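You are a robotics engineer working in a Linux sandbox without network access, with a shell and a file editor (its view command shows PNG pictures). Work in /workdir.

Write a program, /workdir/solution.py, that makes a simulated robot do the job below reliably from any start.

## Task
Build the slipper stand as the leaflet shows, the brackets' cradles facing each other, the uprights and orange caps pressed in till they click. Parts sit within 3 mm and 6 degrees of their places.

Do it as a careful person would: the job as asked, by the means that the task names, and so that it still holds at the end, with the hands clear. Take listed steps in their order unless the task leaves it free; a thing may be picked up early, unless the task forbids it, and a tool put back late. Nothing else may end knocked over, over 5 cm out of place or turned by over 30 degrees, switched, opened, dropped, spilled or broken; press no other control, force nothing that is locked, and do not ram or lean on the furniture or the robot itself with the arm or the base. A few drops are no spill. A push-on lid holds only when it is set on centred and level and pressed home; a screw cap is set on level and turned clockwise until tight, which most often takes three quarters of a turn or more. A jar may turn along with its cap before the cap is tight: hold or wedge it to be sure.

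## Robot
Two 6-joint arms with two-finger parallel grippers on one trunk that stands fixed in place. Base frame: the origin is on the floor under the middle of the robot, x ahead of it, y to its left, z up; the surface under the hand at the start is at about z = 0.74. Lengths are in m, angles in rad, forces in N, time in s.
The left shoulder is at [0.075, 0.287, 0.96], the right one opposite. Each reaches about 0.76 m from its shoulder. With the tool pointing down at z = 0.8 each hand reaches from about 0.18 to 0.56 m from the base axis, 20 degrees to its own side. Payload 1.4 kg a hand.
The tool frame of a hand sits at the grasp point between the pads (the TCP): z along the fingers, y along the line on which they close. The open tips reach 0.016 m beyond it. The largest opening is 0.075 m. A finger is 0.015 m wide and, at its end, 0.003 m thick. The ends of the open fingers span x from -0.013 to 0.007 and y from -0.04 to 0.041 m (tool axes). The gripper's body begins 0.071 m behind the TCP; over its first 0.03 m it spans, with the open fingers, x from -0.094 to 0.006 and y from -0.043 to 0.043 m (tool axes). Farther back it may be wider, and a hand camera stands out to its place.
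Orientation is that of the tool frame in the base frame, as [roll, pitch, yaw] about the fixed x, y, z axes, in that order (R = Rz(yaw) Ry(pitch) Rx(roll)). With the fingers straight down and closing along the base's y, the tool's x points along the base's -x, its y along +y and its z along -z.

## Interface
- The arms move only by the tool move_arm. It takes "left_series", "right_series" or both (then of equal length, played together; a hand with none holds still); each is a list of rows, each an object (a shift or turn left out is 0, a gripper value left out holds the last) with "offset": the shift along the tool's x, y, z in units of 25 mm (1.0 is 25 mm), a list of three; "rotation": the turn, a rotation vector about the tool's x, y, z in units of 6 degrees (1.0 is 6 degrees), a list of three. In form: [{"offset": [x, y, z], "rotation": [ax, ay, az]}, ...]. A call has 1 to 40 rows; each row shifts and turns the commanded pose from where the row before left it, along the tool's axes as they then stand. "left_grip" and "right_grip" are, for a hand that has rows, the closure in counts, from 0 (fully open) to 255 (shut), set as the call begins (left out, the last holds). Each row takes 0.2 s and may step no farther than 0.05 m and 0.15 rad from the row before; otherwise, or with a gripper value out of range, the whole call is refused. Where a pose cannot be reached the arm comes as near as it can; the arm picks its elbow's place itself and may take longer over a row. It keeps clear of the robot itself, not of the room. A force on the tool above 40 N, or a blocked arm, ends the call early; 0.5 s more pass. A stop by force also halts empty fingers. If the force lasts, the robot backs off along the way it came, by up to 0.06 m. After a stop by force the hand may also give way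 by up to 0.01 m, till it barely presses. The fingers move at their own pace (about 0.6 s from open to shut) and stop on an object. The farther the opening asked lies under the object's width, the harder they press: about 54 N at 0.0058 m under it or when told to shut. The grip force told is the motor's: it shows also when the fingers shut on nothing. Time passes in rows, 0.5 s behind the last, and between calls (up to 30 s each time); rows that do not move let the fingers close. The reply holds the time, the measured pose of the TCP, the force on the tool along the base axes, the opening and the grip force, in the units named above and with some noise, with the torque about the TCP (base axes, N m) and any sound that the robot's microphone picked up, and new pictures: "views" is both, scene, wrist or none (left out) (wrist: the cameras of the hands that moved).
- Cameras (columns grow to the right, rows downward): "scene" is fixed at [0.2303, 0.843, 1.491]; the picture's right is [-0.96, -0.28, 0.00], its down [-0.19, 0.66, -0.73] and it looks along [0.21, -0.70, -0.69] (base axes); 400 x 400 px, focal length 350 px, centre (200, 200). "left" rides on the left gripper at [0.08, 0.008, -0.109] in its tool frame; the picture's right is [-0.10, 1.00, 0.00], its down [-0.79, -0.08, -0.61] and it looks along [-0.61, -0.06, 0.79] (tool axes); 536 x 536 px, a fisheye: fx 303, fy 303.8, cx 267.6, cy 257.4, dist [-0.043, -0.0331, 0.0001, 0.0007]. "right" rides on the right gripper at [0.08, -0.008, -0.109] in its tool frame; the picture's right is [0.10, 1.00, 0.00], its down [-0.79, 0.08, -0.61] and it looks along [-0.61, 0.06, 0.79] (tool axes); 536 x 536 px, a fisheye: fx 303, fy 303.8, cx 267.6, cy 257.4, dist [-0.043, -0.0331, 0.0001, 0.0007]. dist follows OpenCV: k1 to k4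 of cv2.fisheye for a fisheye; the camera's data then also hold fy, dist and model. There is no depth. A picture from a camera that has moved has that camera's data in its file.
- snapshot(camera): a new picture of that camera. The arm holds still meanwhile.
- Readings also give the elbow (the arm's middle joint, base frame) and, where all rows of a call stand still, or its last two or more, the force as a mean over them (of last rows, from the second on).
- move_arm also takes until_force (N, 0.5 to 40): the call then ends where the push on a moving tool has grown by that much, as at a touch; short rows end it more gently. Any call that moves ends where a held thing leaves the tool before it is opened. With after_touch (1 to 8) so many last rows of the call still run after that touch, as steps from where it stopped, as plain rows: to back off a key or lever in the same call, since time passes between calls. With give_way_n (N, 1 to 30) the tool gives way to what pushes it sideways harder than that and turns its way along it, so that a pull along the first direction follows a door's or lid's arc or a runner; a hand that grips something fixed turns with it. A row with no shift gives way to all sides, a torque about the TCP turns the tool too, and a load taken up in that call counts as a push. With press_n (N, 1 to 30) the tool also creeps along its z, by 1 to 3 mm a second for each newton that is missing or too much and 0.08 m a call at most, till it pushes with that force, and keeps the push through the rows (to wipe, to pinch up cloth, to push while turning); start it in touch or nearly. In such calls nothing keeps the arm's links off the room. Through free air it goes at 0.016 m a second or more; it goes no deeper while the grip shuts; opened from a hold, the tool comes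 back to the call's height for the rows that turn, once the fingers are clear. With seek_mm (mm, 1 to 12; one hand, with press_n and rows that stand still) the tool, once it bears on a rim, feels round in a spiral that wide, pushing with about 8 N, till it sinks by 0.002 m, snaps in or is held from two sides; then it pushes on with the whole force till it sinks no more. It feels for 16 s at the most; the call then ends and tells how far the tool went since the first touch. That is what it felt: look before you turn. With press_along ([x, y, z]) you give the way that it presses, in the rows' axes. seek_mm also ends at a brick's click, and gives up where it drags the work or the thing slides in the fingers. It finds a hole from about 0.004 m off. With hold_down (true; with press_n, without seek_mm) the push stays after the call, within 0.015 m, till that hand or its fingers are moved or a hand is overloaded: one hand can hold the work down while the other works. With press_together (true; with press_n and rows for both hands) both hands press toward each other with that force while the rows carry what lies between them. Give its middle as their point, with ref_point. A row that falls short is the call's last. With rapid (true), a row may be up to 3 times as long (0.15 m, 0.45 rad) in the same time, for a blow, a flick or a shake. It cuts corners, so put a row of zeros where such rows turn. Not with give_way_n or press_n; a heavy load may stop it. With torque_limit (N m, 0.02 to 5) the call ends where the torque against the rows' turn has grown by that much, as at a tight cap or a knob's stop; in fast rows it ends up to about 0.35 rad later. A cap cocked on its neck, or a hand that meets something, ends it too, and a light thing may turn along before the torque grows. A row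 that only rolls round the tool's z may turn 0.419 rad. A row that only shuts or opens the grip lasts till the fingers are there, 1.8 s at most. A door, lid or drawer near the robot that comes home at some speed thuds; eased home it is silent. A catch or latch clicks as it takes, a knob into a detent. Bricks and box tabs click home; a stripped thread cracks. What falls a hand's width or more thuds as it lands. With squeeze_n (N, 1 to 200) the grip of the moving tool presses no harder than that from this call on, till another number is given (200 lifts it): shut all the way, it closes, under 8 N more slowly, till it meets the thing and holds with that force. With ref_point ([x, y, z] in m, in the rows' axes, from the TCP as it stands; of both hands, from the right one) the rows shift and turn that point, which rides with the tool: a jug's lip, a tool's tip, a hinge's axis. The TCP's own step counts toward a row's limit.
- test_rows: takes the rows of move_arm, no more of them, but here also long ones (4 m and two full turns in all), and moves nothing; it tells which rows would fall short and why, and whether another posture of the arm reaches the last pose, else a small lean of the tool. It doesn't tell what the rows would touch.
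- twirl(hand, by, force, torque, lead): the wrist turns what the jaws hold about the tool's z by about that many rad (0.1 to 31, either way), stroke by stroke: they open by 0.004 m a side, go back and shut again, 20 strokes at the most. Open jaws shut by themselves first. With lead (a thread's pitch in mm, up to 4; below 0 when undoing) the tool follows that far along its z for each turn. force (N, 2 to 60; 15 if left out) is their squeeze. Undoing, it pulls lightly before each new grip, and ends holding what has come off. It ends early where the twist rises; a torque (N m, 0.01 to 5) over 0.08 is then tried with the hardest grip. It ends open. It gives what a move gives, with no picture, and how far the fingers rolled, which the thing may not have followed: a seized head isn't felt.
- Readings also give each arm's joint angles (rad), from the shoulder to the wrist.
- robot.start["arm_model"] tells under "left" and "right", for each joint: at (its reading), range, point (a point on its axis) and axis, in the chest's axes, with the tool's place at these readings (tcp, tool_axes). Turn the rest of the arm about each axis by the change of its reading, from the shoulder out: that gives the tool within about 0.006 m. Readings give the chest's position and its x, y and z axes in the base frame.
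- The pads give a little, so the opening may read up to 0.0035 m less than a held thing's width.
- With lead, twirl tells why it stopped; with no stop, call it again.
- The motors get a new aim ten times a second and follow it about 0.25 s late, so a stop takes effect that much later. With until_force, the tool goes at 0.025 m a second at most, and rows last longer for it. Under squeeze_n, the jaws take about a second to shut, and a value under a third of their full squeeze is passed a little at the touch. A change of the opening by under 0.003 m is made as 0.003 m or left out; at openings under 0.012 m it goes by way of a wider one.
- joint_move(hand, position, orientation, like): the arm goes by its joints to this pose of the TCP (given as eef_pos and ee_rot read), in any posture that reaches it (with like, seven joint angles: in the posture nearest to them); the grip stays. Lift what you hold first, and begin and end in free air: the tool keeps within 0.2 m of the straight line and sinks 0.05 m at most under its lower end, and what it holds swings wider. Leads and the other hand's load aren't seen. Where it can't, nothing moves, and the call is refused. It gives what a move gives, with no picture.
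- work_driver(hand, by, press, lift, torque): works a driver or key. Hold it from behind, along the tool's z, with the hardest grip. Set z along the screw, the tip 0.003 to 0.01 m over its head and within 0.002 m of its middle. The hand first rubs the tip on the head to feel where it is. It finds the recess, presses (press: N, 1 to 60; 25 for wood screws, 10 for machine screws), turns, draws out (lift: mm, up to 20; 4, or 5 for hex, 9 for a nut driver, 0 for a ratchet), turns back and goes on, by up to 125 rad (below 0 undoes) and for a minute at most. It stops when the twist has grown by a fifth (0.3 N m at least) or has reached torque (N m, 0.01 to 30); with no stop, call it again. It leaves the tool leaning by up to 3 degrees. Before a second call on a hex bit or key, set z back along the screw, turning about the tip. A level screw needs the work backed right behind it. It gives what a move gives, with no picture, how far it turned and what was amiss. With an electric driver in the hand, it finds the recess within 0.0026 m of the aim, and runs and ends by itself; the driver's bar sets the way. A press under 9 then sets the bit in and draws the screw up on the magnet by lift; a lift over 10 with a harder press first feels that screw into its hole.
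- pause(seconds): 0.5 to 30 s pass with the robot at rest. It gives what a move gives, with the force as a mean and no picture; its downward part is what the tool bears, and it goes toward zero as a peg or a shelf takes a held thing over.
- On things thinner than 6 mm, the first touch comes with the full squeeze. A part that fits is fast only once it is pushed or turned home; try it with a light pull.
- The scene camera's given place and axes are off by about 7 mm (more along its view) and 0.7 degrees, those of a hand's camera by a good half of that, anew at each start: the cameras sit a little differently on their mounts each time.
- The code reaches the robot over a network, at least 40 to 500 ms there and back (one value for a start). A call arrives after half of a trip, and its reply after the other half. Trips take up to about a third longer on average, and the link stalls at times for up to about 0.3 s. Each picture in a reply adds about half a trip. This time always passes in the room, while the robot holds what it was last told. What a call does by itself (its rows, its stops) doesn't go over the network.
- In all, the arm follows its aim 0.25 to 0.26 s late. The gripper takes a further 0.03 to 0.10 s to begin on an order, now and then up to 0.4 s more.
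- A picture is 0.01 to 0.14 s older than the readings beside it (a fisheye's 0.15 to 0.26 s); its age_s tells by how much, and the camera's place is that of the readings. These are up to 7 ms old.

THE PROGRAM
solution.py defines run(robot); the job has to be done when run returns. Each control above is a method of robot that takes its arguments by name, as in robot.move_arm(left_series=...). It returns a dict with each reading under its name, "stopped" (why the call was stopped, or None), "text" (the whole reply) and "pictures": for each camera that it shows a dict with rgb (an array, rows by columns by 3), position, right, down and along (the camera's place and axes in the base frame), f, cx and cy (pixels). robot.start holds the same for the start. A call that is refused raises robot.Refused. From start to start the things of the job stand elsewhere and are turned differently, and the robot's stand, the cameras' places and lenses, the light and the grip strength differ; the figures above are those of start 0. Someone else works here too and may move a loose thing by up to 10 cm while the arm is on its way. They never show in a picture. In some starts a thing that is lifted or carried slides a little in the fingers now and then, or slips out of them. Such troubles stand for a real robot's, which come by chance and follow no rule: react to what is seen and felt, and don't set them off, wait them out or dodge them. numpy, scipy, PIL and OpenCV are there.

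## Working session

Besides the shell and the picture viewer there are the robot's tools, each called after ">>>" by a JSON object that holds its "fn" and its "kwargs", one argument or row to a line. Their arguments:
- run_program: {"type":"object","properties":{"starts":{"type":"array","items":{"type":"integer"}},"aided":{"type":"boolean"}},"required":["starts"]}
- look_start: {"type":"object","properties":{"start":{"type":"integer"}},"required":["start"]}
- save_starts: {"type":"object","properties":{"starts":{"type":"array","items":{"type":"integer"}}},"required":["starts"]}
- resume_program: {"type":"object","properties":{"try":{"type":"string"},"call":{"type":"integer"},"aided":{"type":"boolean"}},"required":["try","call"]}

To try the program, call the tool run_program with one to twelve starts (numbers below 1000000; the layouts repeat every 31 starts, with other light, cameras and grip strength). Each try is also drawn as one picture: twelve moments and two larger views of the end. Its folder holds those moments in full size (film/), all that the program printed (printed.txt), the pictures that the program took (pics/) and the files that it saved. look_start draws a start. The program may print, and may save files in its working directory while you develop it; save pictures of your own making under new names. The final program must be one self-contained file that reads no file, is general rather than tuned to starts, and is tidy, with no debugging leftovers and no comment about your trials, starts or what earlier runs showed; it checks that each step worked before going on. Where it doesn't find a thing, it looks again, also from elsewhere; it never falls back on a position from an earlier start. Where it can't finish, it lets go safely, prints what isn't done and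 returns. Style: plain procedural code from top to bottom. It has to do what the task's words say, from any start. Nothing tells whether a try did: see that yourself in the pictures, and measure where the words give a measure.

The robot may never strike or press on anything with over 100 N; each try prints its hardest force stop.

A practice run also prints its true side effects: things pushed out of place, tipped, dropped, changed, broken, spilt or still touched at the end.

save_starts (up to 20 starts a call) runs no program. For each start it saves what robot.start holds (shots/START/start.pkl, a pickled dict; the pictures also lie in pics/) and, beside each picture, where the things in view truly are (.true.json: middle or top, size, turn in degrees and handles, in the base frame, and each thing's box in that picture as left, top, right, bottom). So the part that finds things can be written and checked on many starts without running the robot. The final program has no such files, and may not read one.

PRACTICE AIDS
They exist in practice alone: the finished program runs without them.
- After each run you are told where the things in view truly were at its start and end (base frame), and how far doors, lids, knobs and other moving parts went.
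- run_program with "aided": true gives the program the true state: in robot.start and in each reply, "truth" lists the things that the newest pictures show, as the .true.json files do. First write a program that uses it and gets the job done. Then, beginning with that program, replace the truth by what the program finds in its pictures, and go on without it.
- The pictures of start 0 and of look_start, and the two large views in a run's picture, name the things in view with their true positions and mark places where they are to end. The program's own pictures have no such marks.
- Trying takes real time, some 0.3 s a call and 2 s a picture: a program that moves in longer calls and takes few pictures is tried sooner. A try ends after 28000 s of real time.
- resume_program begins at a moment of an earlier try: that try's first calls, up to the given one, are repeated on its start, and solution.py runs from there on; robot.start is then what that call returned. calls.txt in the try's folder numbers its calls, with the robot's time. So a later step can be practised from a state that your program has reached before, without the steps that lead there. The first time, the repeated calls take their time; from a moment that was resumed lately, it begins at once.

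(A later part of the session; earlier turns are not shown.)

View /workdir/v/m1.png

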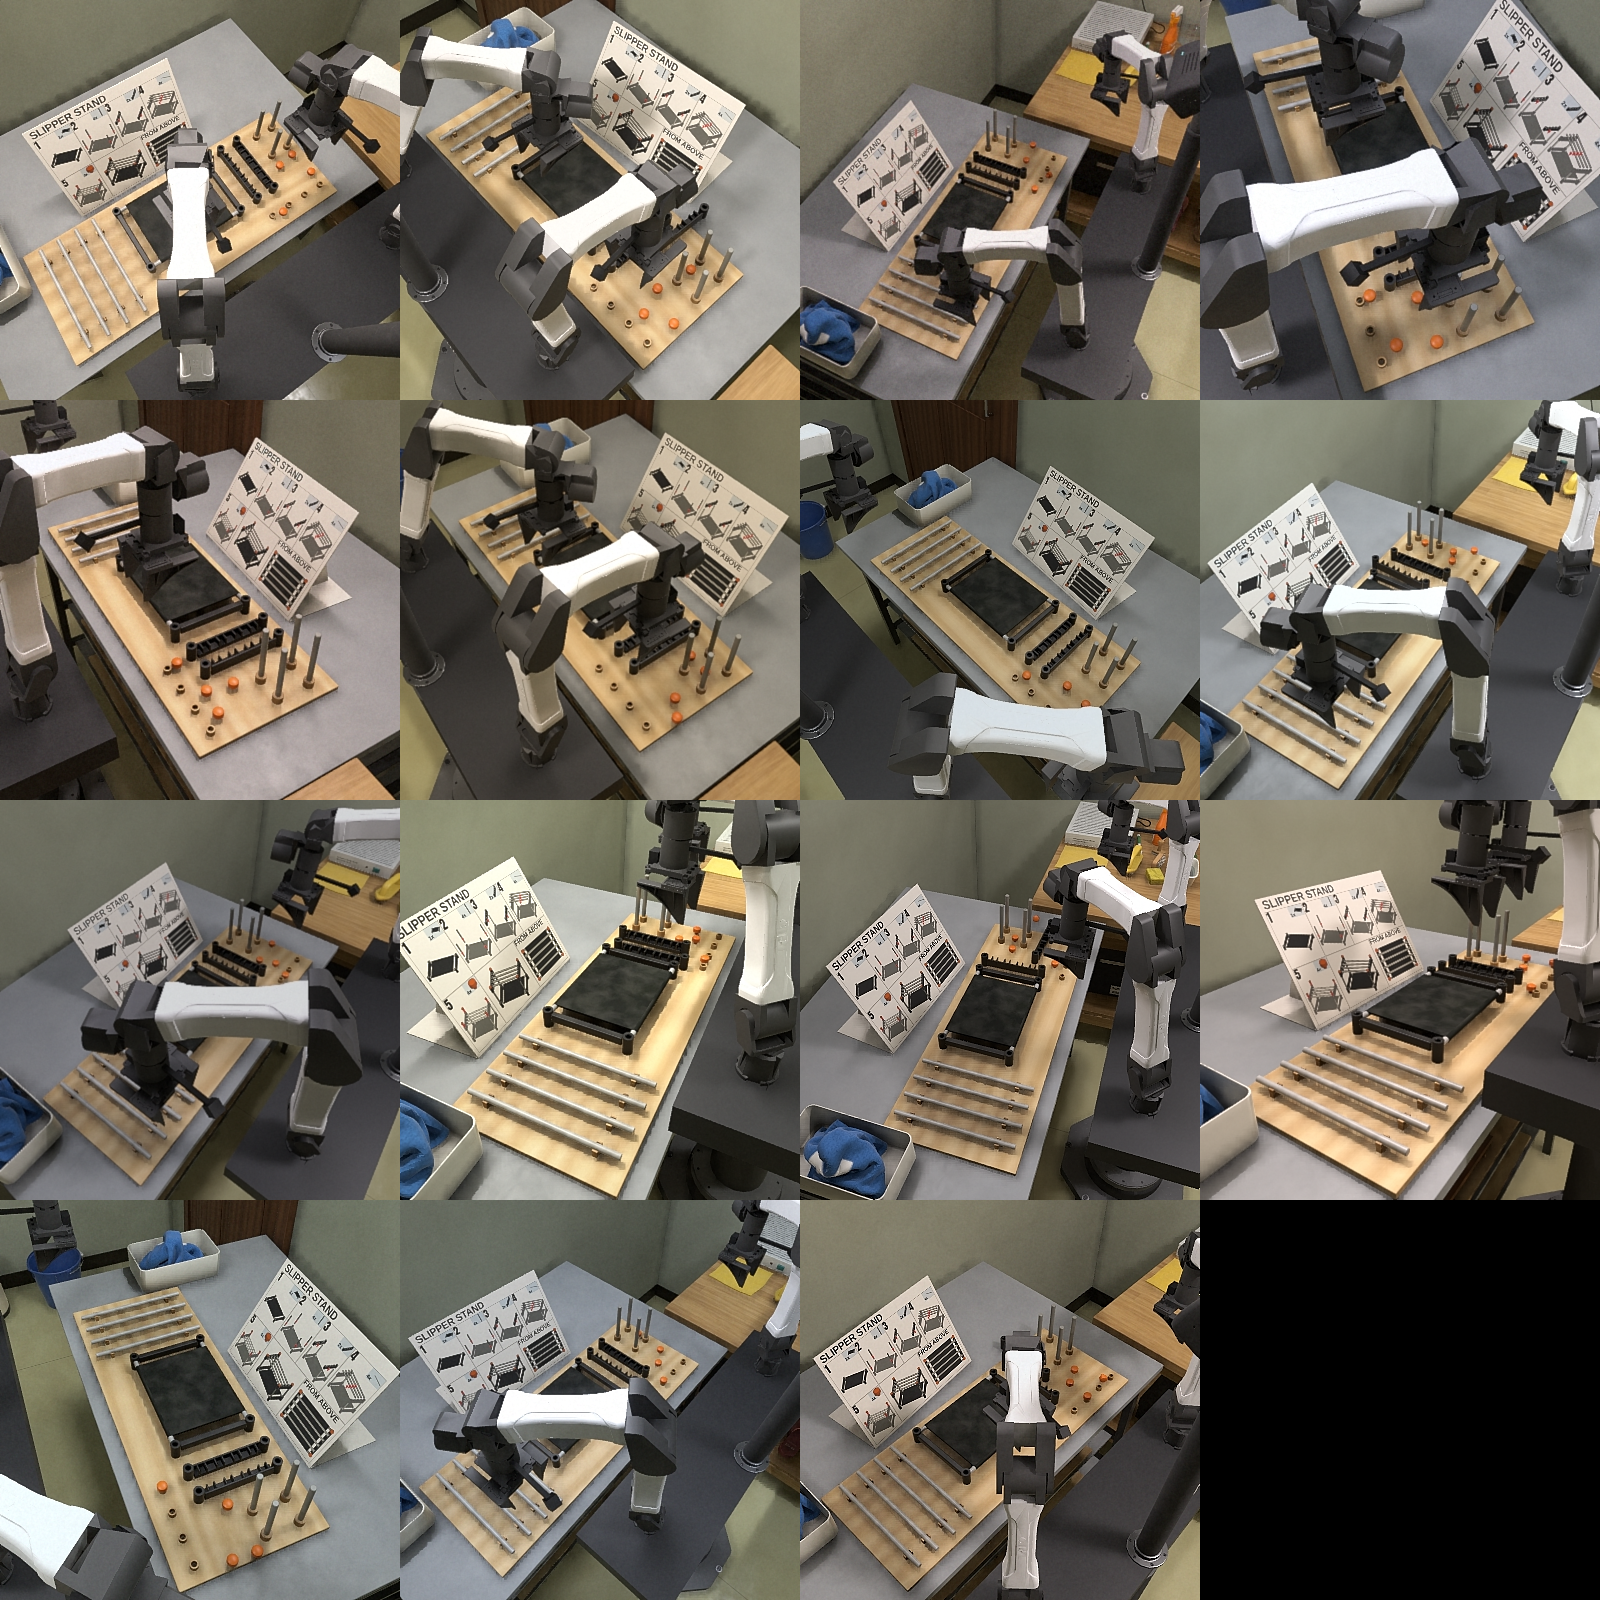

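```bash
cd /workdir; mkdir -p dev; cat > dev/kin.py <<'EOF'
import numpy as np
from scipy.spatial.transform import Rotation as Rot
JI=[0,1,3,4,5,6]
def rotv(v):
    v=np.asarray(v,float); a=np.linalg.norm(v)
    if a<1e-12: return np.eye(3)
    x,y,z=v/a; K=np.array([[0,-z,y],[z,0,-x],[-y,x,0]])
    return np.eye(3)+np.sin(a)*K+(1-np.cos(a))*K@K
def logr(R): return Rot.from_matrix(R).as_rotvec()
def make_arm(start,h):
    m=start['arm_model'][h]
    c=np.array(start['chest position']); A=np.array(start['chest axes']).T
    ax=np.array(m['axis'])[JI]@A.T; ax/=np.linalg.norm(ax,axis=1)[:,None]
    R=Rot.from_matrix(A@np.array(m['tool_axes']).T).as_matrix()
    return dict(at=np.array(m['at'])[JI],rng=np.array(m['range'])[JI],pt=np.array(m['point'])[JI]@A.T+c,ax=ax,p=A@np.array(m['tcp'])+c,R=R)
def fk(a,q):
    R=np.eye(3); t=np.zeros(3); P=[];X=[]
    for i in range(6):
        P.append(R@a['pt'][i]+t); X.append(R@a['ax'][i])
        Q=rotv(a['ax'][i]*(q[i]-a['at'][i]))
        t=t+R@(a['pt'][i]-Q@a['pt'][i]); R=R@Q
    return R@a['p']+t,R@a['R'],np.array(P),np.array(X)
def ik(a,p,R,q0,n=60):
    q=np.array(q0,float)
    for it in range(n):
        pp,RR,P,X=fk(a,q)
        e=np.r_[p-pp,0.2*logr(R@RR.T)]
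        if np.linalg.norm(e)<1e-5: break
        J=np.vstack([np.cross(X,pp-P).T,0.2*X.T])
        dq=np.linalg.solve(J.T@J+1e-4*np.eye(6),J.T@e)
        dq*=min(1,0.4/np.abs(dq).max())
        q=np.clip(q+dq,a['rng'][:,0],a['rng'][:,1])
    return q,np.linalg.norm(e)
def tool_R(yaw,pitch=0):
    D=np.diag([-1.,1,-1])
    return rotv([0,0,yaw])@rotv([0,-pitch,0])@D
EOF
cat > dev/t1.py <<'EOF'
import pickle,numpy as np
from kin import *
np.set_printoptions(precision=4,suppress=True,linewidth=150)
s=pickle.load(open('../shots/0/start.pkl','rb'))
for h in ('left','right'):
    a=make_arm(s,h)
    p,R,P,X=fk(a,[0,0,np.pi/2,np.pi/2,np.pi/2,0])
    print(h,p,'\n',R,'\n',P,'\n',X)
a=make_arm(s,'right')
for z in (0.765,0.8,0.85,0.9,0.95,1.0,1.05,1.1):
    out=[]
    for pitch in (0,10,20,30,45,60,75,90):
        ok=[r for r in np.arange(0.05,0.85,0.01) if ik(a,np.array([0.06+r,-0.3,z]),tool_R(0,np.radians(pitch)),[0,0.3,1.5,1.,1.57,0])[1]<1e-3]
        out.append('%d:%.2f-%.2f'%(pitch,min(ok),max(ok)) if ok else '%d:-'%pitch)
    print(z,'  '.join(out))
for i in range(31):
    s=pickle.load(open(f'../shots/{i}/start.pkl','rb'))
    print(i,s['left_eef_pos'],s['right_eef_pos'],s['chest position'],s['pictures']['left']['f'],s['pictures']['left']['cx'],s['pictures']['left']['rgb'].shape,s['pictures']['right']['f'],s['pictures']['scene']['position'],s['pictures']['scene']['f'])
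EOF
cd dev; python3 t1.py
```

```text
left [0.281  0.3    1.0438] 
 [[-1.      0.0001 -0.    ]
 [ 0.0001  1.      0.    ]
 [ 0.      0.     -1.    ]] 
 [[0.0601 0.3    0.9192]
 [0.0801 0.2999 0.9601]
 [0.0801 0.3    1.2241]
 [0.3251 0.2999 1.2841]
 [0.3646 0.3    1.21  ]
 [0.3251 0.3    1.1748]] 
 [[ 0.      0.     -1.    ]
 [ 0.0001  1.      0.    ]
 [ 0.0001  1.      0.    ]
 [ 0.0001  1.     -0.    ]
 [ 1.     -0.     -0.    ]
 [ 0.     -0.      1.    ]]
right [ 0.2811 -0.3     1.0438] 
 [[-1.      0.      0.0001]
 [ 0.      1.     -0.0001]
 [-0.0001 -0.0001 -1.    ]] 
 [[ 0.0601 -0.3     0.9192]
 [ 0.0801 -0.2999  0.9601]
 [ 0.0801 -0.3     1.2241]
 [ 0.325  -0.3     1.2841]
 [ 0.3646 -0.3     1.2101]
 [ 0.3251 -0.3     1.1748]] 
 [[ 0.      0.      1.    ]
 [ 0.      1.      0.    ]
 [ 0.      1.     -0.    ]
 [ 0.      1.     -0.    ]
 [-1.      0.     -0.0002]
 [ 0.0001 -0.0001 -1.    ]]
0.765 0:0.05-0.49  10:0.09-0.53  20:0.14-0.57  30:0.18-0.61  45:0.25-0.67  60:0.31-0.72  75:0.46-0.75  90:0.58-0.75
0.8 0:0.05-0.48  10:0.05-0.52  20:0.09-0.57  30:0.15-0.61  45:0.24-0.67  60:0.30-0.72  75:0.42-0.75  90:0.56-0.76
0.85 0:0.05-0.47  10:0.05-0.51  20:0.05-0.56  30:0.07-0.60  45:0.14-0.66  60:0.28-0.72  75:0.34-0.75  90:0.53-0.77
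0.9 0:0.05-0.45  10:0.05-0.50  20:0.05-0.54  30:0.05-0.59  45:0.11-0.65  60:0.18-0.71  75:0.32-0.75  90:0.47-0.77
0.95 0:0.05-0.41  10:0.05-0.47  20:0.05-0.52  30:0.05-0.57  45:0.07-0.64  60:0.16-0.70  75:0.22-0.74  90:0.34-0.77
1.0 0:0.09-0.35  10:0.07-0.43  20:0.06-0.49  30:0.05-0.54  45:0.05-0.61  60:0.11-0.68  75:0.19-0.73  90:0.24-0.77
1.05 0:-  10:0.15-0.36  20:0.10-0.45  30:0.08-0.50  45:0.05-0.58  60:0.05-0.66  75:0.15-0.72  90:0.22-0.76
1.1 0:-  10:-  20:0.19-0.36  30:0.12-0.46  45:0.07-0.54  60:0.05-0.62  75:0.07-0.69  90:0.18-0.74
0 [0.2519, 0.1021, 1.0169] [0.2958, -0.1609, 0.9946] [0.0001, 0.0, 0.9601] 303.0 267.6 (536, 536, 3) 303.0 [0.2303 0.843  1.491 ] 350.5
1 [0.2945, 0.4019, 0.9929] [0.3112, -0.2495, 0.9928] [-0.0001, 0.0001, 0.9602] 303.0 267.6 (536, 536, 3) 303.0 [-0.2309 -0.9624  1.3908] 542.0
2 [0.2887, 0.411, 0.9917] [0.3167, -0.243, 1.0257] [0.0001, -0.0, 0.96] 303.0 267.6 (536, 536, 3) 303.0 [-0.1419 -1.0002  2.2058] 549.5
3 [0.2822, 0.4321, 0.9892] [0.32, -0.2295, 0.9934] [-0.0001, -0.0001, 0.9599] 303.0 267.6 (536, 536, 3) 303.0 [ 0.0465 -0.7193  1.1264] 430.6
4 [0.3052, 0.3809, 0.9915] [0.1883, -0.5199, 1.0276] [0.0001, -0.0001, 0.96] 303.0 267.6 (536, 536, 3) 303.0 [ 0.2568 -0.7606  1.6157] 452.7
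5 [0.2999, 0.3888, 0.9939] [0.2824, -0.2827, 0.9929] [0.0001, 0.0002, 0.96] 303.0 267.6 (536, 536, 3) 303.0 [ 0.2281 -0.5755  1.6133] 382.2
6 [0.2679, 0.0694, 0.9949] [0.2157, -0.5084, 0.9909] [0.0002, 0.0001, 0.96] 303.0 267.6 (536, 536, 3) 303.0 [ 0.1906 -0.2937  1.8669] 409.5
7 [0.3021, 0.3876, 0.9932] [0.2859, -0.2796, 0.9928] [0.0002, 0.0001, 0.96] 303.0 267.6 (536, 536, 3) 303.0 [ 0.1043 -0.7269  1.9447] 549.5
8 [0.2714, 0.0438, 0.9954] [0.3074, -0.2503, 0.9926] [0.0001, 0.0001, 0.9599] 303.0 267.6 (536, 536, 3) 303.0 [0.0764 0.8232 1.4254] 421.0
9 [0.2677, 0.0681, 0.9943] [0.3201, -0.231, 0.9938] [0.0001, 0.0001, 0.9599] 303.0 267.6 (536, 536, 3) 303.0 [-0.2672  0.5935  1.3829] 354.9
10 [0.2646, 0.4565, 1.0135] [0.2561, -0.4671, 0.9898] [-0.0002, -0.0, 0.9601] 303.0 267.6 (536, 536, 3) 303.0 [0.0456 0.8109 2.0085] 472.3
11 [0.2988, 0.1392, 1.0217] [0.2863, -0.1706, 0.9932] [0.0001, -0.0, 0.96] 303.0 267.6 (536, 536, 3) 303.0 [ 0.1714 -0.708   1.0774] 440.0
12 [0.2919, 0.4088, 0.992] [0.3004, -0.2607, 0.9934] [-0.0002, 0.0, 0.9599] 303.0 267.6 (536, 536, 3) 303.0 [-0.2907 -1.2623  1.8903] 549.5
13 [0.3003, 0.3923, 0.9924] [0.196, -0.515, 0.9906] [0.0001, 0.0001, 0.96] 303.0 267.6 (536, 536, 3) 303.0 [ 0.3215 -0.6327  1.7257] 425.5
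14 [0.2988, 0.3947, 0.9908] [0.1988, -0.5147, 0.9926] [0.0001, 0.0001, 0.96] 303.0 267.6 (536, 536, 3) 303.0 [-0.2289  0.9911  2.1144] 549.5
15 [0.308, 0.301, 1.0272] [0.1622, -0.5337, 1.03] [-0.0001, 0.0002, 0.96] 303.0 267.6 (536, 536, 3) 303.0 [-0.1774 -1.2783  2.013 ] 549.5
16 [0.3175, 0.1151, 0.9946] [0.3218, -0.2372, 0.9928] [-0.0, 0.0, 0.9599] 303.0 267.6 (536, 536, 3) 303.0 [0.107  0.2514 1.8019] 373.1
17 [0.2747, 0.0143, 0.9964] [0.2529, -0.3083, 0.992] [0.0002, -0.0, 0.96] 303.0 267.6 (536, 536, 3) 303.0 [-0.0965 -0.6091  1.9612] 549.5
18 [0.2956, 0.3982, 0.9915] [0.207, -0.5159, 0.9916] [-0.0, 0.0002, 0.96] 303.0 267.6 (536, 536, 3) 303.0 [-0.0254  0.9845  2.2239] 549.5
19 [0.2755, 0.012, 0.9965] [0.3153, -0.2985, 0.9932] [-0.0001, 0.0001, 0.96] 303.0 267.6 (536, 536, 3) 303.0 [ 0.2068 -0.5166  1.6476] 477.9
20 [0.3059, 0.3742, 0.9909] [0.296, -0.2611, 1.0235] [-0.0, -0.0, 0.96] 303.0 267.6 (536, 536, 3) 303.0 [ 0.0078 -0.9705  1.6522] 549.5
21 [0.2736, 0.0375, 0.9955] [0.2945, -0.2693, 0.9923] [0.0001, -0.0001, 0.96] 303.0 267.6 (536, 536, 3) 303.0 [-0.0852 -0.7084  1.8505] 534.7
22 [0.2963, 0.3999, 0.9883] [0.2079, -0.5149, 0.9911] [-0.0, -0.0, 0.96] 303.0 267.6 (536, 536, 3) 303.0 [ 0.0563 -0.5147  1.7027] 372.8
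23 [0.3004, 0.3907, 0.9934] [0.2031, -0.5192, 0.9914] [-0.0001, -0.0, 0.96] 303.0 267.6 (536, 536, 3) 303.0 [-0.0681  0.792   1.8079] 503.7
24 [0.2817, 0.4297, 0.9912] [0.3316, -0.2168, 0.993] [0.0001, 0.0001, 0.96] 303.0 267.6 (536, 536, 3) 303.0 [0.0861 0.6154 1.6047] 352.7
25 [0.2706, 0.0501, 0.9949] [0.3259, -0.2258, 0.9935] [-0.0001, 0.0001, 0.96] 303.0 267.6 (536, 536, 3) 303.0 [0.095  0.8469 1.3835] 422.9
26 [0.2637, 0.0631, 1.0204] [0.2273, -0.5032, 0.991] [-0.0001, -0.0001, 0.9601] 303.0 267.6 (536, 536, 3) 303.0 [0.1939 0.9754 1.7869] 485.2
27 [0.3059, 0.1375, 0.9927] [0.3129, -0.11, 0.9945] [0.0001, 0.0001, 0.9601] 303.0 267.6 (536, 536, 3) 303.0 [-0.0316  0.9223  1.2236] 444.6
28 [0.2998, 0.3956, 0.9896] [0.2044, -0.5207, 0.9926] [-0.0, -0.0, 0.9599] 303.0 267.6 (536, 536, 3) 303.0 [ 0.2629 -0.682   1.6612] 454.9
29 [0.2694, 0.4512, 0.9916] [0.2566, -0.4743, 0.992] [-0.0001, -0.0, 0.96] 303.0 267.6 (536, 536, 3) 303.0 [-0.0154  0.5806  1.6892] 365.3
30 [0.274, 0.03, 0.9958] [0.1884, -0.5299, 0.9899] [-0.0001, -0.0, 0.96] 303.0 267.6 (536, 536, 3) 303.0 [-0.135   0.5604  1.9166] 516.2
```

```bash
cd /workdir; cat > dev/explore_lib.py <<'EOF'
import pickle
LOG=[]
CMD={}
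def pose(r,h):
    return np.array(r[h+'_eef_pos']),Rot.from_euler('xyz',r[h+'_ee_rot']).as_matrix()
def rows_to(p0,R0,p1,R1,step=0.03,turn=0.1,still=0):
    w=logr(R0.T@R1)
    n=int(max(1,np.ceil(np.linalg.norm(p1-p0)/step),np.ceil(np.linalg.norm(w)/turn)))
    rows=[];R=R0
    for i in range(n):
        rows.append({'offset':(R.T@(p1-p0)/n/0.025).tolist(),'rotation':(w/n/np.radians(6)).tolist()})
        R=R@rotv(w/n)
    return rows+[{'offset':[0,0,0]}]*still
def go(robot,h,p,R,grip=None,still=2,**kw):
    p=np.array(p,float)
    rows=rows_to(*CMD[h],p,R,still=still,step=kw.pop('step',0.03))
    a={h+'_series':rows}
    if grip is not None: a[h+'_grip']=grip
    r=robot.move_arm(**a,**kw)
    CMD[h]=(p,R)
    pm,Rm=pose(r,h)
    print(h,'t',r['time_s'],'cmd',p.round(4),'err',((pm-p)*1000).round(1),np.degrees(logr(Rm@R.T)).round(1),'F',r[h+'_ft_force'],'w',r[h+'_grip_width'],r['stopped'])
    LOG.append((h,r))
    return r
def snap(robot,c):
    r=robot.snapshot(camera=c); LOG.append((c,r)); return r
def look_R(cam_dir_yaw,pitch): return tool_R(np.radians(cam_dir_yaw),np.radians(pitch))
def save(): pickle.dump(LOG,open('log.pkl','wb'))
EOF
cat > dev/e1.py <<'EOF'
def run(robot):
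    s=robot.start
    LOG.append(('start',s))
    for h in ('left','right'): CMD[h]=pose(s,h)
    r=go(robot,'right',*CMD['right'])
    print(r['text']); print(r.keys())
    r=go(robot,'right',*CMD['right'])
    r=go(robot,'right',CMD['right'][0]+[0,0,0.001],CMD['right'][1])
    # leaflet
    for p,y,pt in (([0.45,0.0,1.03],20,30),([0.55,0.0,1.03],20,40),([0.62,-0.05,1.05],20,45),([0.62,-0.05,0.97],20,50),([0.58,-0.12,0.95],0,40),([0.5,-0.2,1.0],0,20)):
        go(robot,'right',p,look_R(y,pt)); snap(robot,'right')
    for p,y,pt in (([0.45,-0.185,0.93],0,0),([0.40,-0.185,0.85],0,0),([0.48,-0.155,0.85],0,0),([0.42,-0.185,0.85],0,0),([0.33,-0.30,0.85],0,0),([0.33,-0.30,0.81],0,0),([0.33,-0.30,0.95],0,0),([0.36,-0.10,0.95],0,0),([0.36,-0.10,0.85],0,0)):
        go(robot,'right',p,look_R(y,pt)); snap(robot,'right')
    save()
EOF
sed -i 's/(\[0.48,-0.155,0.85\],0,0),(\[0.42,-0.185,0.85\],0,0),//' dev/e1.py
cat dev/kin.py dev/explore_lib.py dev/e1.py > solution.py
```

```text
(no output)
```

>>> {"fn": "run_program", "kwargs": {
  "starts": [1],
  "aided": true
}}

```text
start 1: the program ran to its end; ended at 31 s after 29 calls; force stops 0; side effects: none; picture: runs/004_start1/film.png
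truly, at the start (base frame, m): side bracket middle [0.455, -0.155, 0.772], turned -90.0 degrees; side bracket middle [0.455, -0.214, 0.772], turned 90.0 degrees; shelf rod middle [0.42, 0.281, 0.768], turned 0.0 degrees; shelf rod middle [0.42, 0.336, 0.768], turned 0.0 degrees; shelf rod middle [0.42, 0.391, 0.768], turned 0.0 degrees; shelf rod middle [0.42, 0.446, 0.768], turned 0.0 degrees; upright tube middle [0.455, -0.285, 0.827], turned -90.0 degrees; upright tube middle [0.455, -0.345, 0.827], turned -90.0 degrees; upright tube middle [0.535, -0.285, 0.827], turned -90.0 degrees; upright tube middle [0.535, -0.345, 0.827], turned -90.0 degrees; corner cap middle [0.317, -0.186, 0.764], turned 38.0 degrees; corner cap middle [0.404, -0.314, 0.764], turned -165.0 degrees; corner cap middle [0.332, -0.363, 0.764], turned 177.0 degrees; corner cap middle [0.316, -0.293, 0.764], turned 69.0 degrees; slipper stand bottom middle [0.45, 0.06, 0.775], turned -90.0 degrees; slipper stand board middle [0.42, 0.06, 0.755], turned -90.0 degrees
truly, at the end (base frame, m): side bracket middle [0.455, -0.155, 0.772], turned -90.0 degrees; side bracket middle [0.455, -0.214, 0.772], turned 90.0 degrees; shelf rod middle [0.42, 0.281, 0.768], turned 0.0 degrees; shelf rod middle [0.42, 0.336, 0.768], turned 0.0 degrees; shelf rod middle [0.42, 0.391, 0.768], turned 0.0 degrees; shelf rod middle [0.42, 0.446, 0.768], turned 0.0 degrees; upright tube middle [0.455, -0.285, 0.827], turned -90.0 degrees; upright tube middle [0.455, -0.345, 0.827], turned -90.0 degrees; upright tube middle [0.535, -0.285, 0.827], turned -90.0 degrees; upright tube middle [0.535, -0.345, 0.827], turned -90.0 degrees; corner cap middle [0.317, -0.186, 0.764], turned 38.0 degrees; corner cap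 middle [0.404, -0.314, 0.764], turned -165.0 degrees; corner cap middle [0.332, -0.363, 0.764], turned 177.0 degrees; corner cap middle [0.316, -0.293, 0.764], turned 69.0 degrees; slipper stand board middle [0.42, 0.06, 0.755], turned -90.0 degrees; slipper stand bottom middle [0.45, 0.06, 0.775], turned -90.0 degrees
0.22, 0.1]
right_ft_torque: [0.0, -0.04, -0.01]
right_grip_width: 0.0751
right_grasp_force: 0.1
right_joint angles: [0.178, 0.094, 0.0, 1.674, 1.363, 1.587, 0.171]
right_elbow: [0.104, -0.292, 1.2229]
right joints allow a turn about the tool's z of: [1.92, -2.269]
chest position: [-0.0001, 0.0001, 0.9602]
chest axes: [[1.0, 0.0, 0.0], [0.0, 1.0, 0.0], [0.0, 0.0, 1.0]]
dict_keys(['stopped', 'text', 'time_s', 'left_eef_pos', 'left_ee_rot', 'left_ft_force', 'left_mean force', 'left_ft_torque', 'left_grip_width', 'left_grasp_force', 'left_joint angles', 'left_elbow', 'right_eef_pos', 'right_ee_rot', 'right_ft_force', 'right_mean force', 'right_ft_torque', 'right_grip_width', 'right_grasp_force', 'right_joint angles', 'right_elbow', "right joints allow a turn about the tool's z of", 'chest position', 'chest axes', 'truth', 'pictures'])
right t 2.5 cmd [ 0.3112 -0.2495  0.9928] err [ 0.1 -0.4  0. ] [0. 0. 0.] F [0.0, 0.2, -0.3] w 0.0751 None
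right t 3.7 cmd [ 0.3112 -0.2495  0.9938] err [ 0.  -0.6 -1.1] [0. 0. 0.] F [-0.6, -1.2, -0.8] w 0.0751 None
right t 6.8 cmd [0.45 0.   1.03] err [-5.8 -4.7  3.5] [ 0.8  0.8 -0.3] F [-4.8, -4.4, -3.3] w 0.0751 None
right t 8.5 cmd [0.55 0.   1.03] err [-10.5   4.4   9.7] [ 1.4 -0.6 -0.4] F [-3.7, -2.9, -1.8] w 0.0751 None
right t 9.5 cmd [ 0.62 -0.05  1.05] err [-69.2  34.2  -7.4] [-1.   3.7 -1.3] F [-2.8, -1.7, 0.0] w 0.0751 None
right t 11.4 cmd [ 0.62 -0.05  0.97] err [-70.1  35.4 -32. ] [-2.   5.9 -0.6] F [4.4, 3.2, -0.6] w 0.0751 None
right t 13.5 cmd [ 0.58 -0.12  0.95] err [-68.   43.7 -24.3] [-1.4  4.6  1.6] F [4.0, 2.7, 0.7] w 0.0751 None
right t 15.7 cmd [ 0.5 -0.2  1. ] err [-67.   35.8 -18.7] [-2.8  5.2 -1. ] F [-0.5, 0.2, -2.4] w 0.0751 None
right t 17.8 cmd [ 0.45  -0.185  0.93 ] err [-62.7  31.5   7.2] [-1.3  0.8  0.4] F [0.6, -0.5, 0.5] w 0.0751 None
right t 19.8 cmd [ 0.4   -0.185  0.85 ] err [-78.   26.1  -4.3] [-3.2  5.4  0.5] F [3.0, 1.1, -0.6] w 0.0751 None
right t 22.0 cmd [ 0.33 -0.3   0.85] err [-78.9  34.6   9.4] [-2.   5.2 -0.3] F [3.6, 1.2, -0.6] w 0.0751 None
right t 23.6 cmd [ 0.33 -0.3   0.81] err [-78.2  33.9  15.7] [-1.7  3.3 -0.2] F [0.4, 1.4, 2.2] w 0.0751 None
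right t 25.9 cmd [ 0.33 -0.3   0.95] err [-71.2  34.9   0.6] [-1.9  5.  -0.1] F [-0.6, 0.0, -2.4] w 0.0751 None
right t 28.6 cmd [ 0.36 -0.1   0.95] err [-68.3  31.3   2.4] [-1.5  2.7  0.8] F [-3.1, -3.0, -2.3] w 0.0751 None
right t 30.7 cmd [ 0.36 -0.1   0.85] err [-72.5  29.8  12.2] [-1.6  2.8  0.4] F [0.9, -0.3, 0.7] w 0.0751 None
```

```bash
cd /workdir; ls runs/004_start1 runs/004_start1/*/ | head -70; cat runs/004_start1/calls.txt | cut -c1-200| head -12; python3 -c "
import pickle
L=pickle.load(open('runs/004_start1/log.pkl','rb'))
for i in (1,6,8,9): print(i,L[i][0],L[i][1]['text'],'\n')
"
```

```text
runs/004_start1:
calls.txt
film
film.png
log.pkl
pics
printed.txt
solution.py

runs/004_start1/film/:
00_0s.png
01_0s.png
02_7s.png
03_7s.png
04_13s.png
05_13s.png
06_20s.png
07_20s.png
08_26s.png
09_26s.png
10_31s.png
11_31s.png

runs/004_start1/pics/:
000_left.json
000_left.png
000_right.json
000_right.png
000_scene.json
000_scene.png
006_right.json
006_right.png
008_right.json
008_right.png
010_right.json
010_right.png
012_right.json
012_right.png
015_right.json
015_right.png
017_right.json
017_right.png
019_right.json
019_right.png
022_right.json
022_right.png
024_right.json
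024_right.png
026_right.json
026_right.png
029_right.json
029_right.png
031_right.json
031_right.png
033_right.json
033_right.png
1 1.2 s move_arm
2 2.5 s move_arm
3 3.7 s move_arm
4 6.8 s move_arm
5 6.9 s snapshot
6 8.5 s move_arm
7 8.6 s snapshot
8 9.5 s move_arm
9 9.6 s snapshot
10 11.4 s move_arm
11 11.5 s snapshot
12 13.5 s move_arm
1 right time_s: 1.2
left_eef_pos: [0.2946, 0.4019, 0.9929]
left_ee_rot: [3.133, -0.039, -3.13]
left_ft_force: [0.2, 0.6, 0.0]
left_mean force: [-0.17, 0.03, 0.04]
left_ft_torque: [0.01, 0.01, 0.02]
left_grip_width: 0.0751
left_grasp_force: 0.1
left_joint angles: [-0.34, 0.124, 0.0, 1.651, 1.4, 1.592, -0.328]
left_elbow: [0.1101, 0.3181, 1.2223]
right_eef_pos: [0.3113, -0.2499, 0.9928]
right_ee_rot: [-3.128, 0.012, -3.134]
right_ft_force: [-0.5, 0.3, 0.3]
right_mean force: [0.41, -0.22, 0.1]
right_ft_torque: [0.0, -0.04, -0.01]
right_grip_width: 0.0751
right_grasp_force: 0.1
right_joint angles: [0.178, 0.094, 0.0, 1.674, 1.363, 1.587, 0.171]
right_elbow: [0.104, -0.292, 1.2229]
right joints allow a turn about the tool's z of: [1.92, -2.269]
chest position: [-0.0001, 0.0001, 0.9602]
chest axes: [[1.0, 0.0, 0.0], [0.0, 1.0, 0.0], [0.0, 0.0, 1.0]] 

6 right time_s: 8.5
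left_eef_pos: [0.2945, 0.402, 0.9929]
left_ee_rot: [3.133, -0.039, -3.13]
left_ft_force: [-0.5, 0.2, -0.5]
left_ft_torque: [0.0, 0.02, -0.02]
left_grip_width: 0.0751
left_grasp_force: 0.0
left_joint angles: [-0.34, 0.124, 0.0, 1.651, 1.4, 1.592, -0.328]
left_elbow: [0.1101, 0.3181, 1.2223]
right_eef_pos: [0.5395, 0.0044, 1.0397]
right_ee_rot: [3.117, 0.716, -2.815]
right_ft_force: [-3.7, -2.9, -1.8]
right_ft_torque: [0.09, -0.06, -0.01]
right_grip_width: 0.0751
right_grasp_force: 0.2
right_joint angles: [0.593, 0.909, 0.0, 0.368, 1.161, 1.721, 0.202]
right_elbow: [0.2491, -0.1718, 1.1219]
right hand out of reach, approached as far as the arm can: row 4 (row 4: the arm can't take that pose from this posture; short by 0.009 m and 0.017 rad)
right joints allow a turn about the tool's z of: [1.92, -2.269]
chest position: [-0.0001, 0.0001, 0.9602]
chest axes: [[1.0, 0.0, 0.0], [0.0, 1.0, 0.0], [0.0, 0.0, 1.0]] 

8 right time_s: 9.5
left_eef_pos: [0.2945, 0.402, 0.9929]
left_ee_rot: [3.133, -0.039, -3.13]
left_ft_force: [0.9, 0.8, -0.4]
left_ft_torque: [-0.01, -0.02, -0.02]
left_grip_width: 0.0751
left_grasp_force: 0.1
left_joint angles: [-0.34, 0.124, 0.0, 1.651, 1.4, 1.592, -0.328]
left_elbow: [0.1101, 0.3181, 1.2223]
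right_eef_pos: [0.5508, -0.0158, 1.0426]
right_ee_rot: [3.136, 0.719, -2.819]
right_ft_force: [-2.8, -1.7, 0.0]
right_ft_torque: [0.06, 0.03, -0.04]
right_grip_width: 0.0751
right_grasp_force: 0.1
right_joint angles: [0.555, 0.92, 0.0, 0.333, 1.18, 1.717, 0.175]
right_elbow: [0.2559, -0.1791, 1.12]
right hand out of reach, approached as far as the arm can: row 1 (row 1: the arm can't take that pose from this posture; short by 0.011 m and 0.0 rad)
right joints allow a turn about the tool's z of: [1.92, -2.269]
chest position: [-0.0001, 0.0001, 0.9602]
chest axes: [[1.0, 0.0, 0.0], [0.0, 1.0, 0.0], [0.0, 0.0, 1.0]] 

9 right taken 
```

```bash
cd /workdir; cat > dev/mont.py <<'EOF'
import sys
from PIL import Image, ImageDraw
def mont(files,out,cols=3,size=536,crop=None):
    rows=(len(files)+cols-1)//cols
    ims=[]
    for f in files:
        im=Image.open(f).convert('RGB') if isinstance(f,str) else Image.fromarray(f)
        if crop: im=im.crop(crop)
        im=im.resize((size,int(size*im.height/im.width)),Image.LANCZOS)
        if isinstance(f,str): ImageDraw.Draw(im).text((2,2),f.split('/')[-1],fill=(255,255,0))
        ims.append(im)
    H=max(i.height for i in ims)
    M=Image.new('RGB',(cols*size,rows*H))
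    for i,im in enumerate(ims): M.paste(im,((i%cols)*size,(i//cols)*H))
    M.save(out)
if __name__=='__main__':
    a=sys.argv
    crop=tuple(map(int,a[4].split(','))) if a[4]!='-' else None
    mont(a[5:],a[1],int(a[2]),int(a[3]),crop)
EOF
python3 dev/mont.py v/a.png 3 536 - runs/004_start1/pics/0{06,10,12,15,19,22,26,31,33}_right.png
```

```text
(no output)
```

View /workdir/v/a.png

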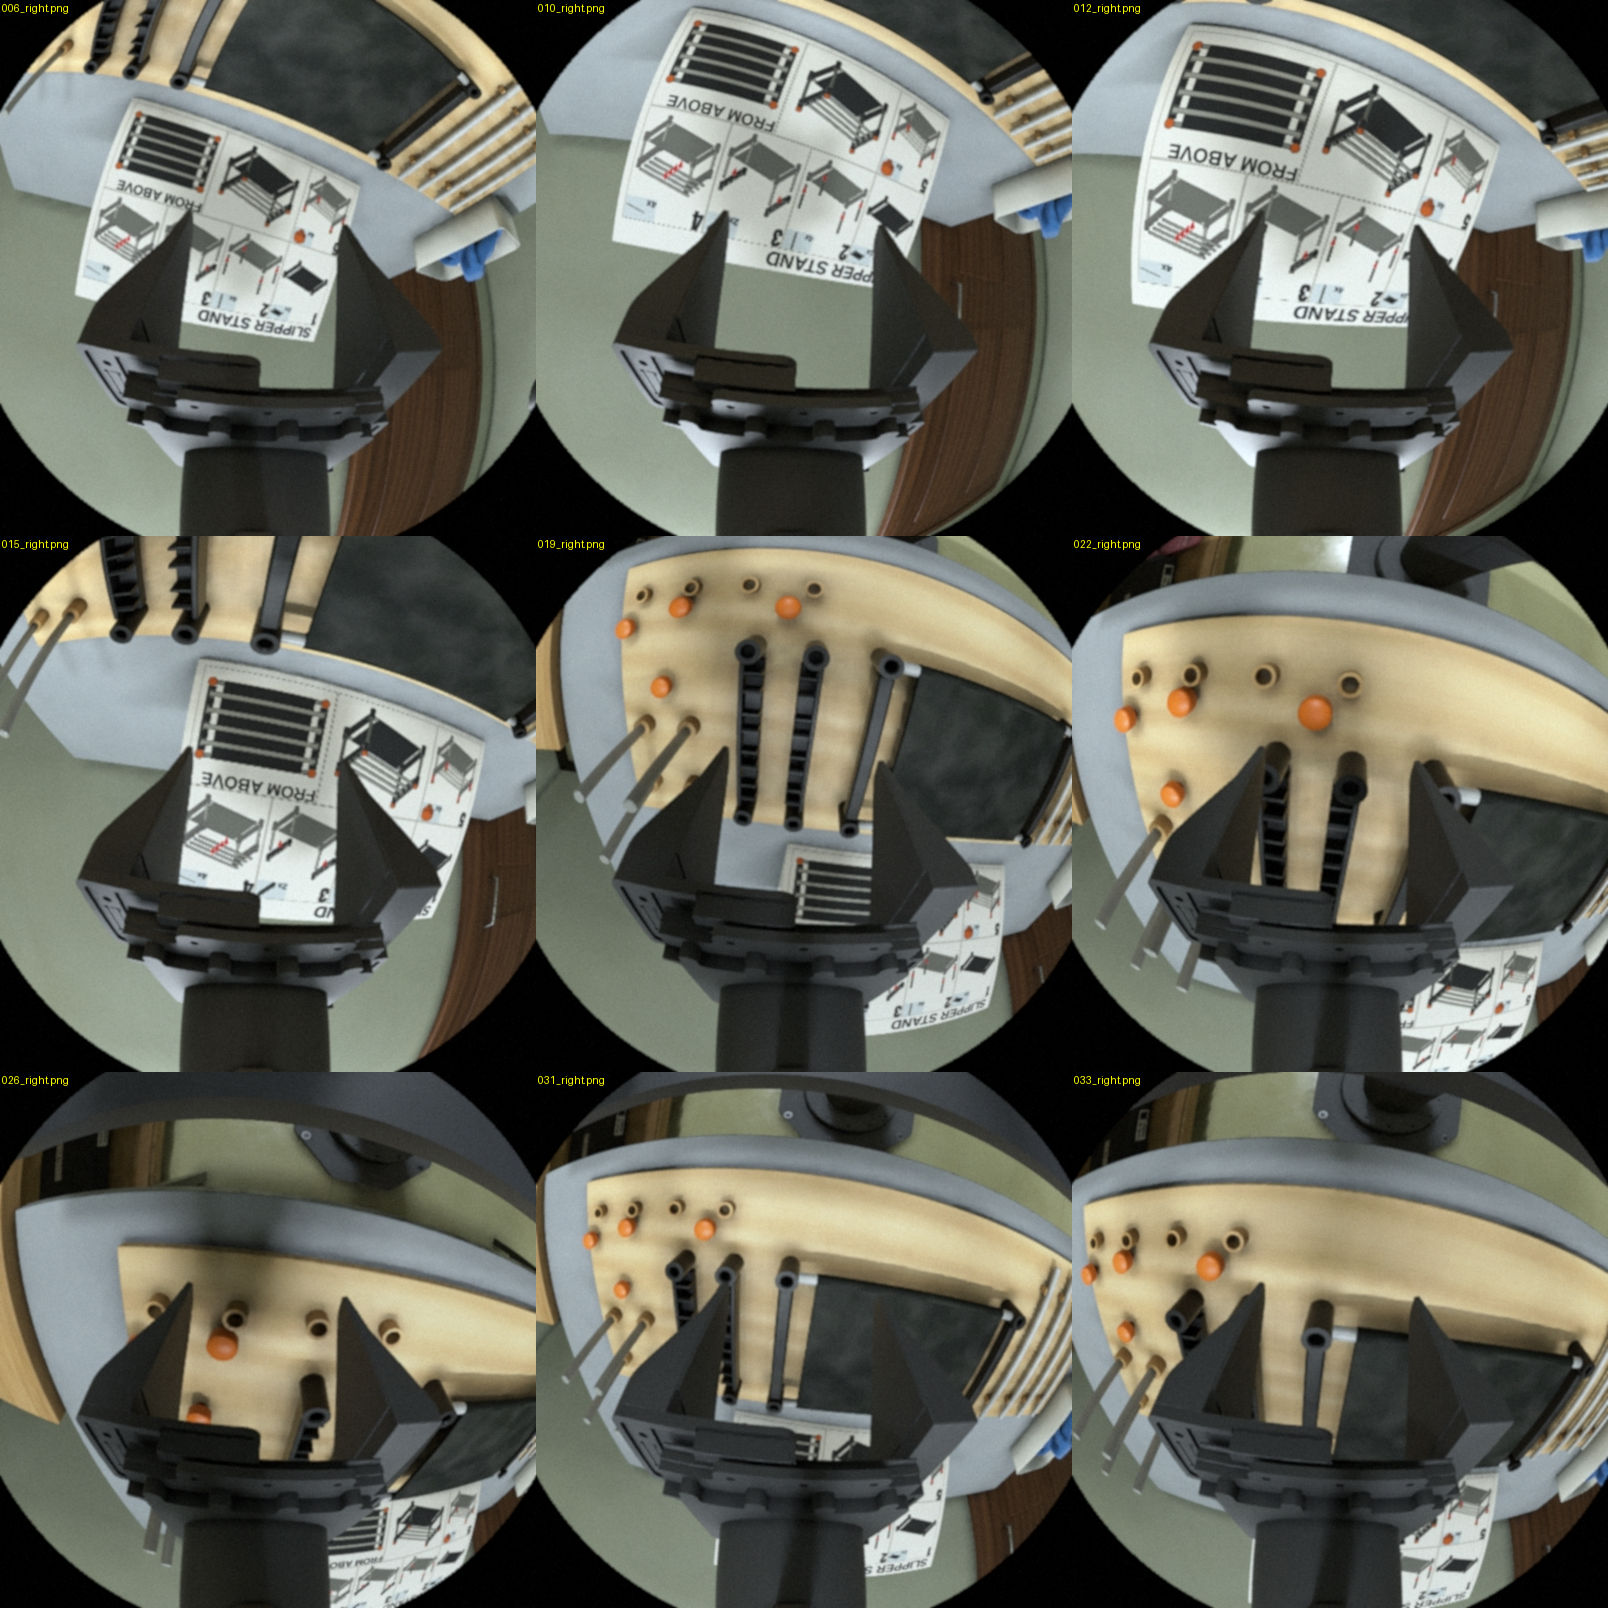

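```bash
cd /workdir; python3 -c "
from PIL import Image
import cv2,numpy as np
a=Image.open('runs/004_start1/pics/012_right.png').crop((50,10,440,330)).rotate(180).resize((1560,1280),Image.BICUBIC); a.save('v/a.png')
for s in range(31):
    o=[]
    for h in ('left','right'):
        g=cv2.imread(f'shots/{s}/pics/000_{h}.png',0).astype(float)
        m=np.hypot(cv2.Sobel(g,-1,1,0),cv2.Sobel(g,-1,0,1))[120:400,100:440]
        gb=cv2.GaussianBlur(g,(0,0),2); mb=np.hypot(cv2.Sobel(gb,-1,1,0),cv2.Sobel(gb,-1,0,1))[120:400,100:440]
        o.append('%s %.2f mean %d'%(h,np.percentile(m,99.5)/np.percentile(mb,99.5),g[120:400,100:440].mean()))
    print(s,o)
"
```

```text
0 ['left 1.72 mean 123', 'right 2.00 mean 143']
1 ['left 2.14 mean 139', 'right 1.78 mean 120']
2 ['left 2.35 mean 157', 'right 2.38 mean 141']
3 ['left 1.80 mean 134', 'right 2.29 mean 131']
4 ['left 1.78 mean 109', 'right 1.83 mean 102']
5 ['left 2.16 mean 129', 'right 2.29 mean 135']
6 ['left 2.38 mean 113', 'right 1.96 mean 130']
7 ['left 2.07 mean 125', 'right 2.29 mean 107']
8 ['left 2.08 mean 103', 'right 2.30 mean 108']
9 ['left 2.61 mean 109', 'right 2.14 mean 119']
10 ['left 2.04 mean 119', 'right 2.30 mean 96']
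11 ['left 2.29 mean 126', 'right 2.39 mean 153']
12 ['left 2.28 mean 90', 'right 2.09 mean 91']
13 ['left 2.05 mean 136', 'right 1.89 mean 113']
14 ['left 2.24 mean 108', 'right 2.36 mean 94']
15 ['left 2.38 mean 157', 'right 2.05 mean 126']
16 ['left 2.44 mean 92', 'right 2.31 mean 115']
17 ['left 2.36 mean 111', 'right 2.15 mean 132']
18 ['left 2.18 mean 109', 'right 1.93 mean 98']
19 ['left 2.44 mean 94', 'right 1.87 mean 107']
20 ['left 1.89 mean 137', 'right 2.32 mean 126']
21 ['left 2.11 mean 85', 'right 2.32 mean 104']
22 ['left 2.32 mean 113', 'right 2.25 mean 104']
23 ['left 2.46 mean 143', 'right 2.29 mean 128']
24 ['left 1.93 mean 135', 'right 2.61 mean 111']
25 ['left 2.57 mean 104', 'right 1.87 mean 128']
26 ['left 2.32 mean 96', 'right 2.03 mean 86']
27 ['left 2.46 mean 107', 'right 1.91 mean 129']
28 ['left 1.86 mean 136', 'right 2.43 mean 102']
29 ['left 2.04 mean 117', 'right 2.15 mean 78']
30 ['left 2.49 mean 103', 'right 2.18 mean 94']
```

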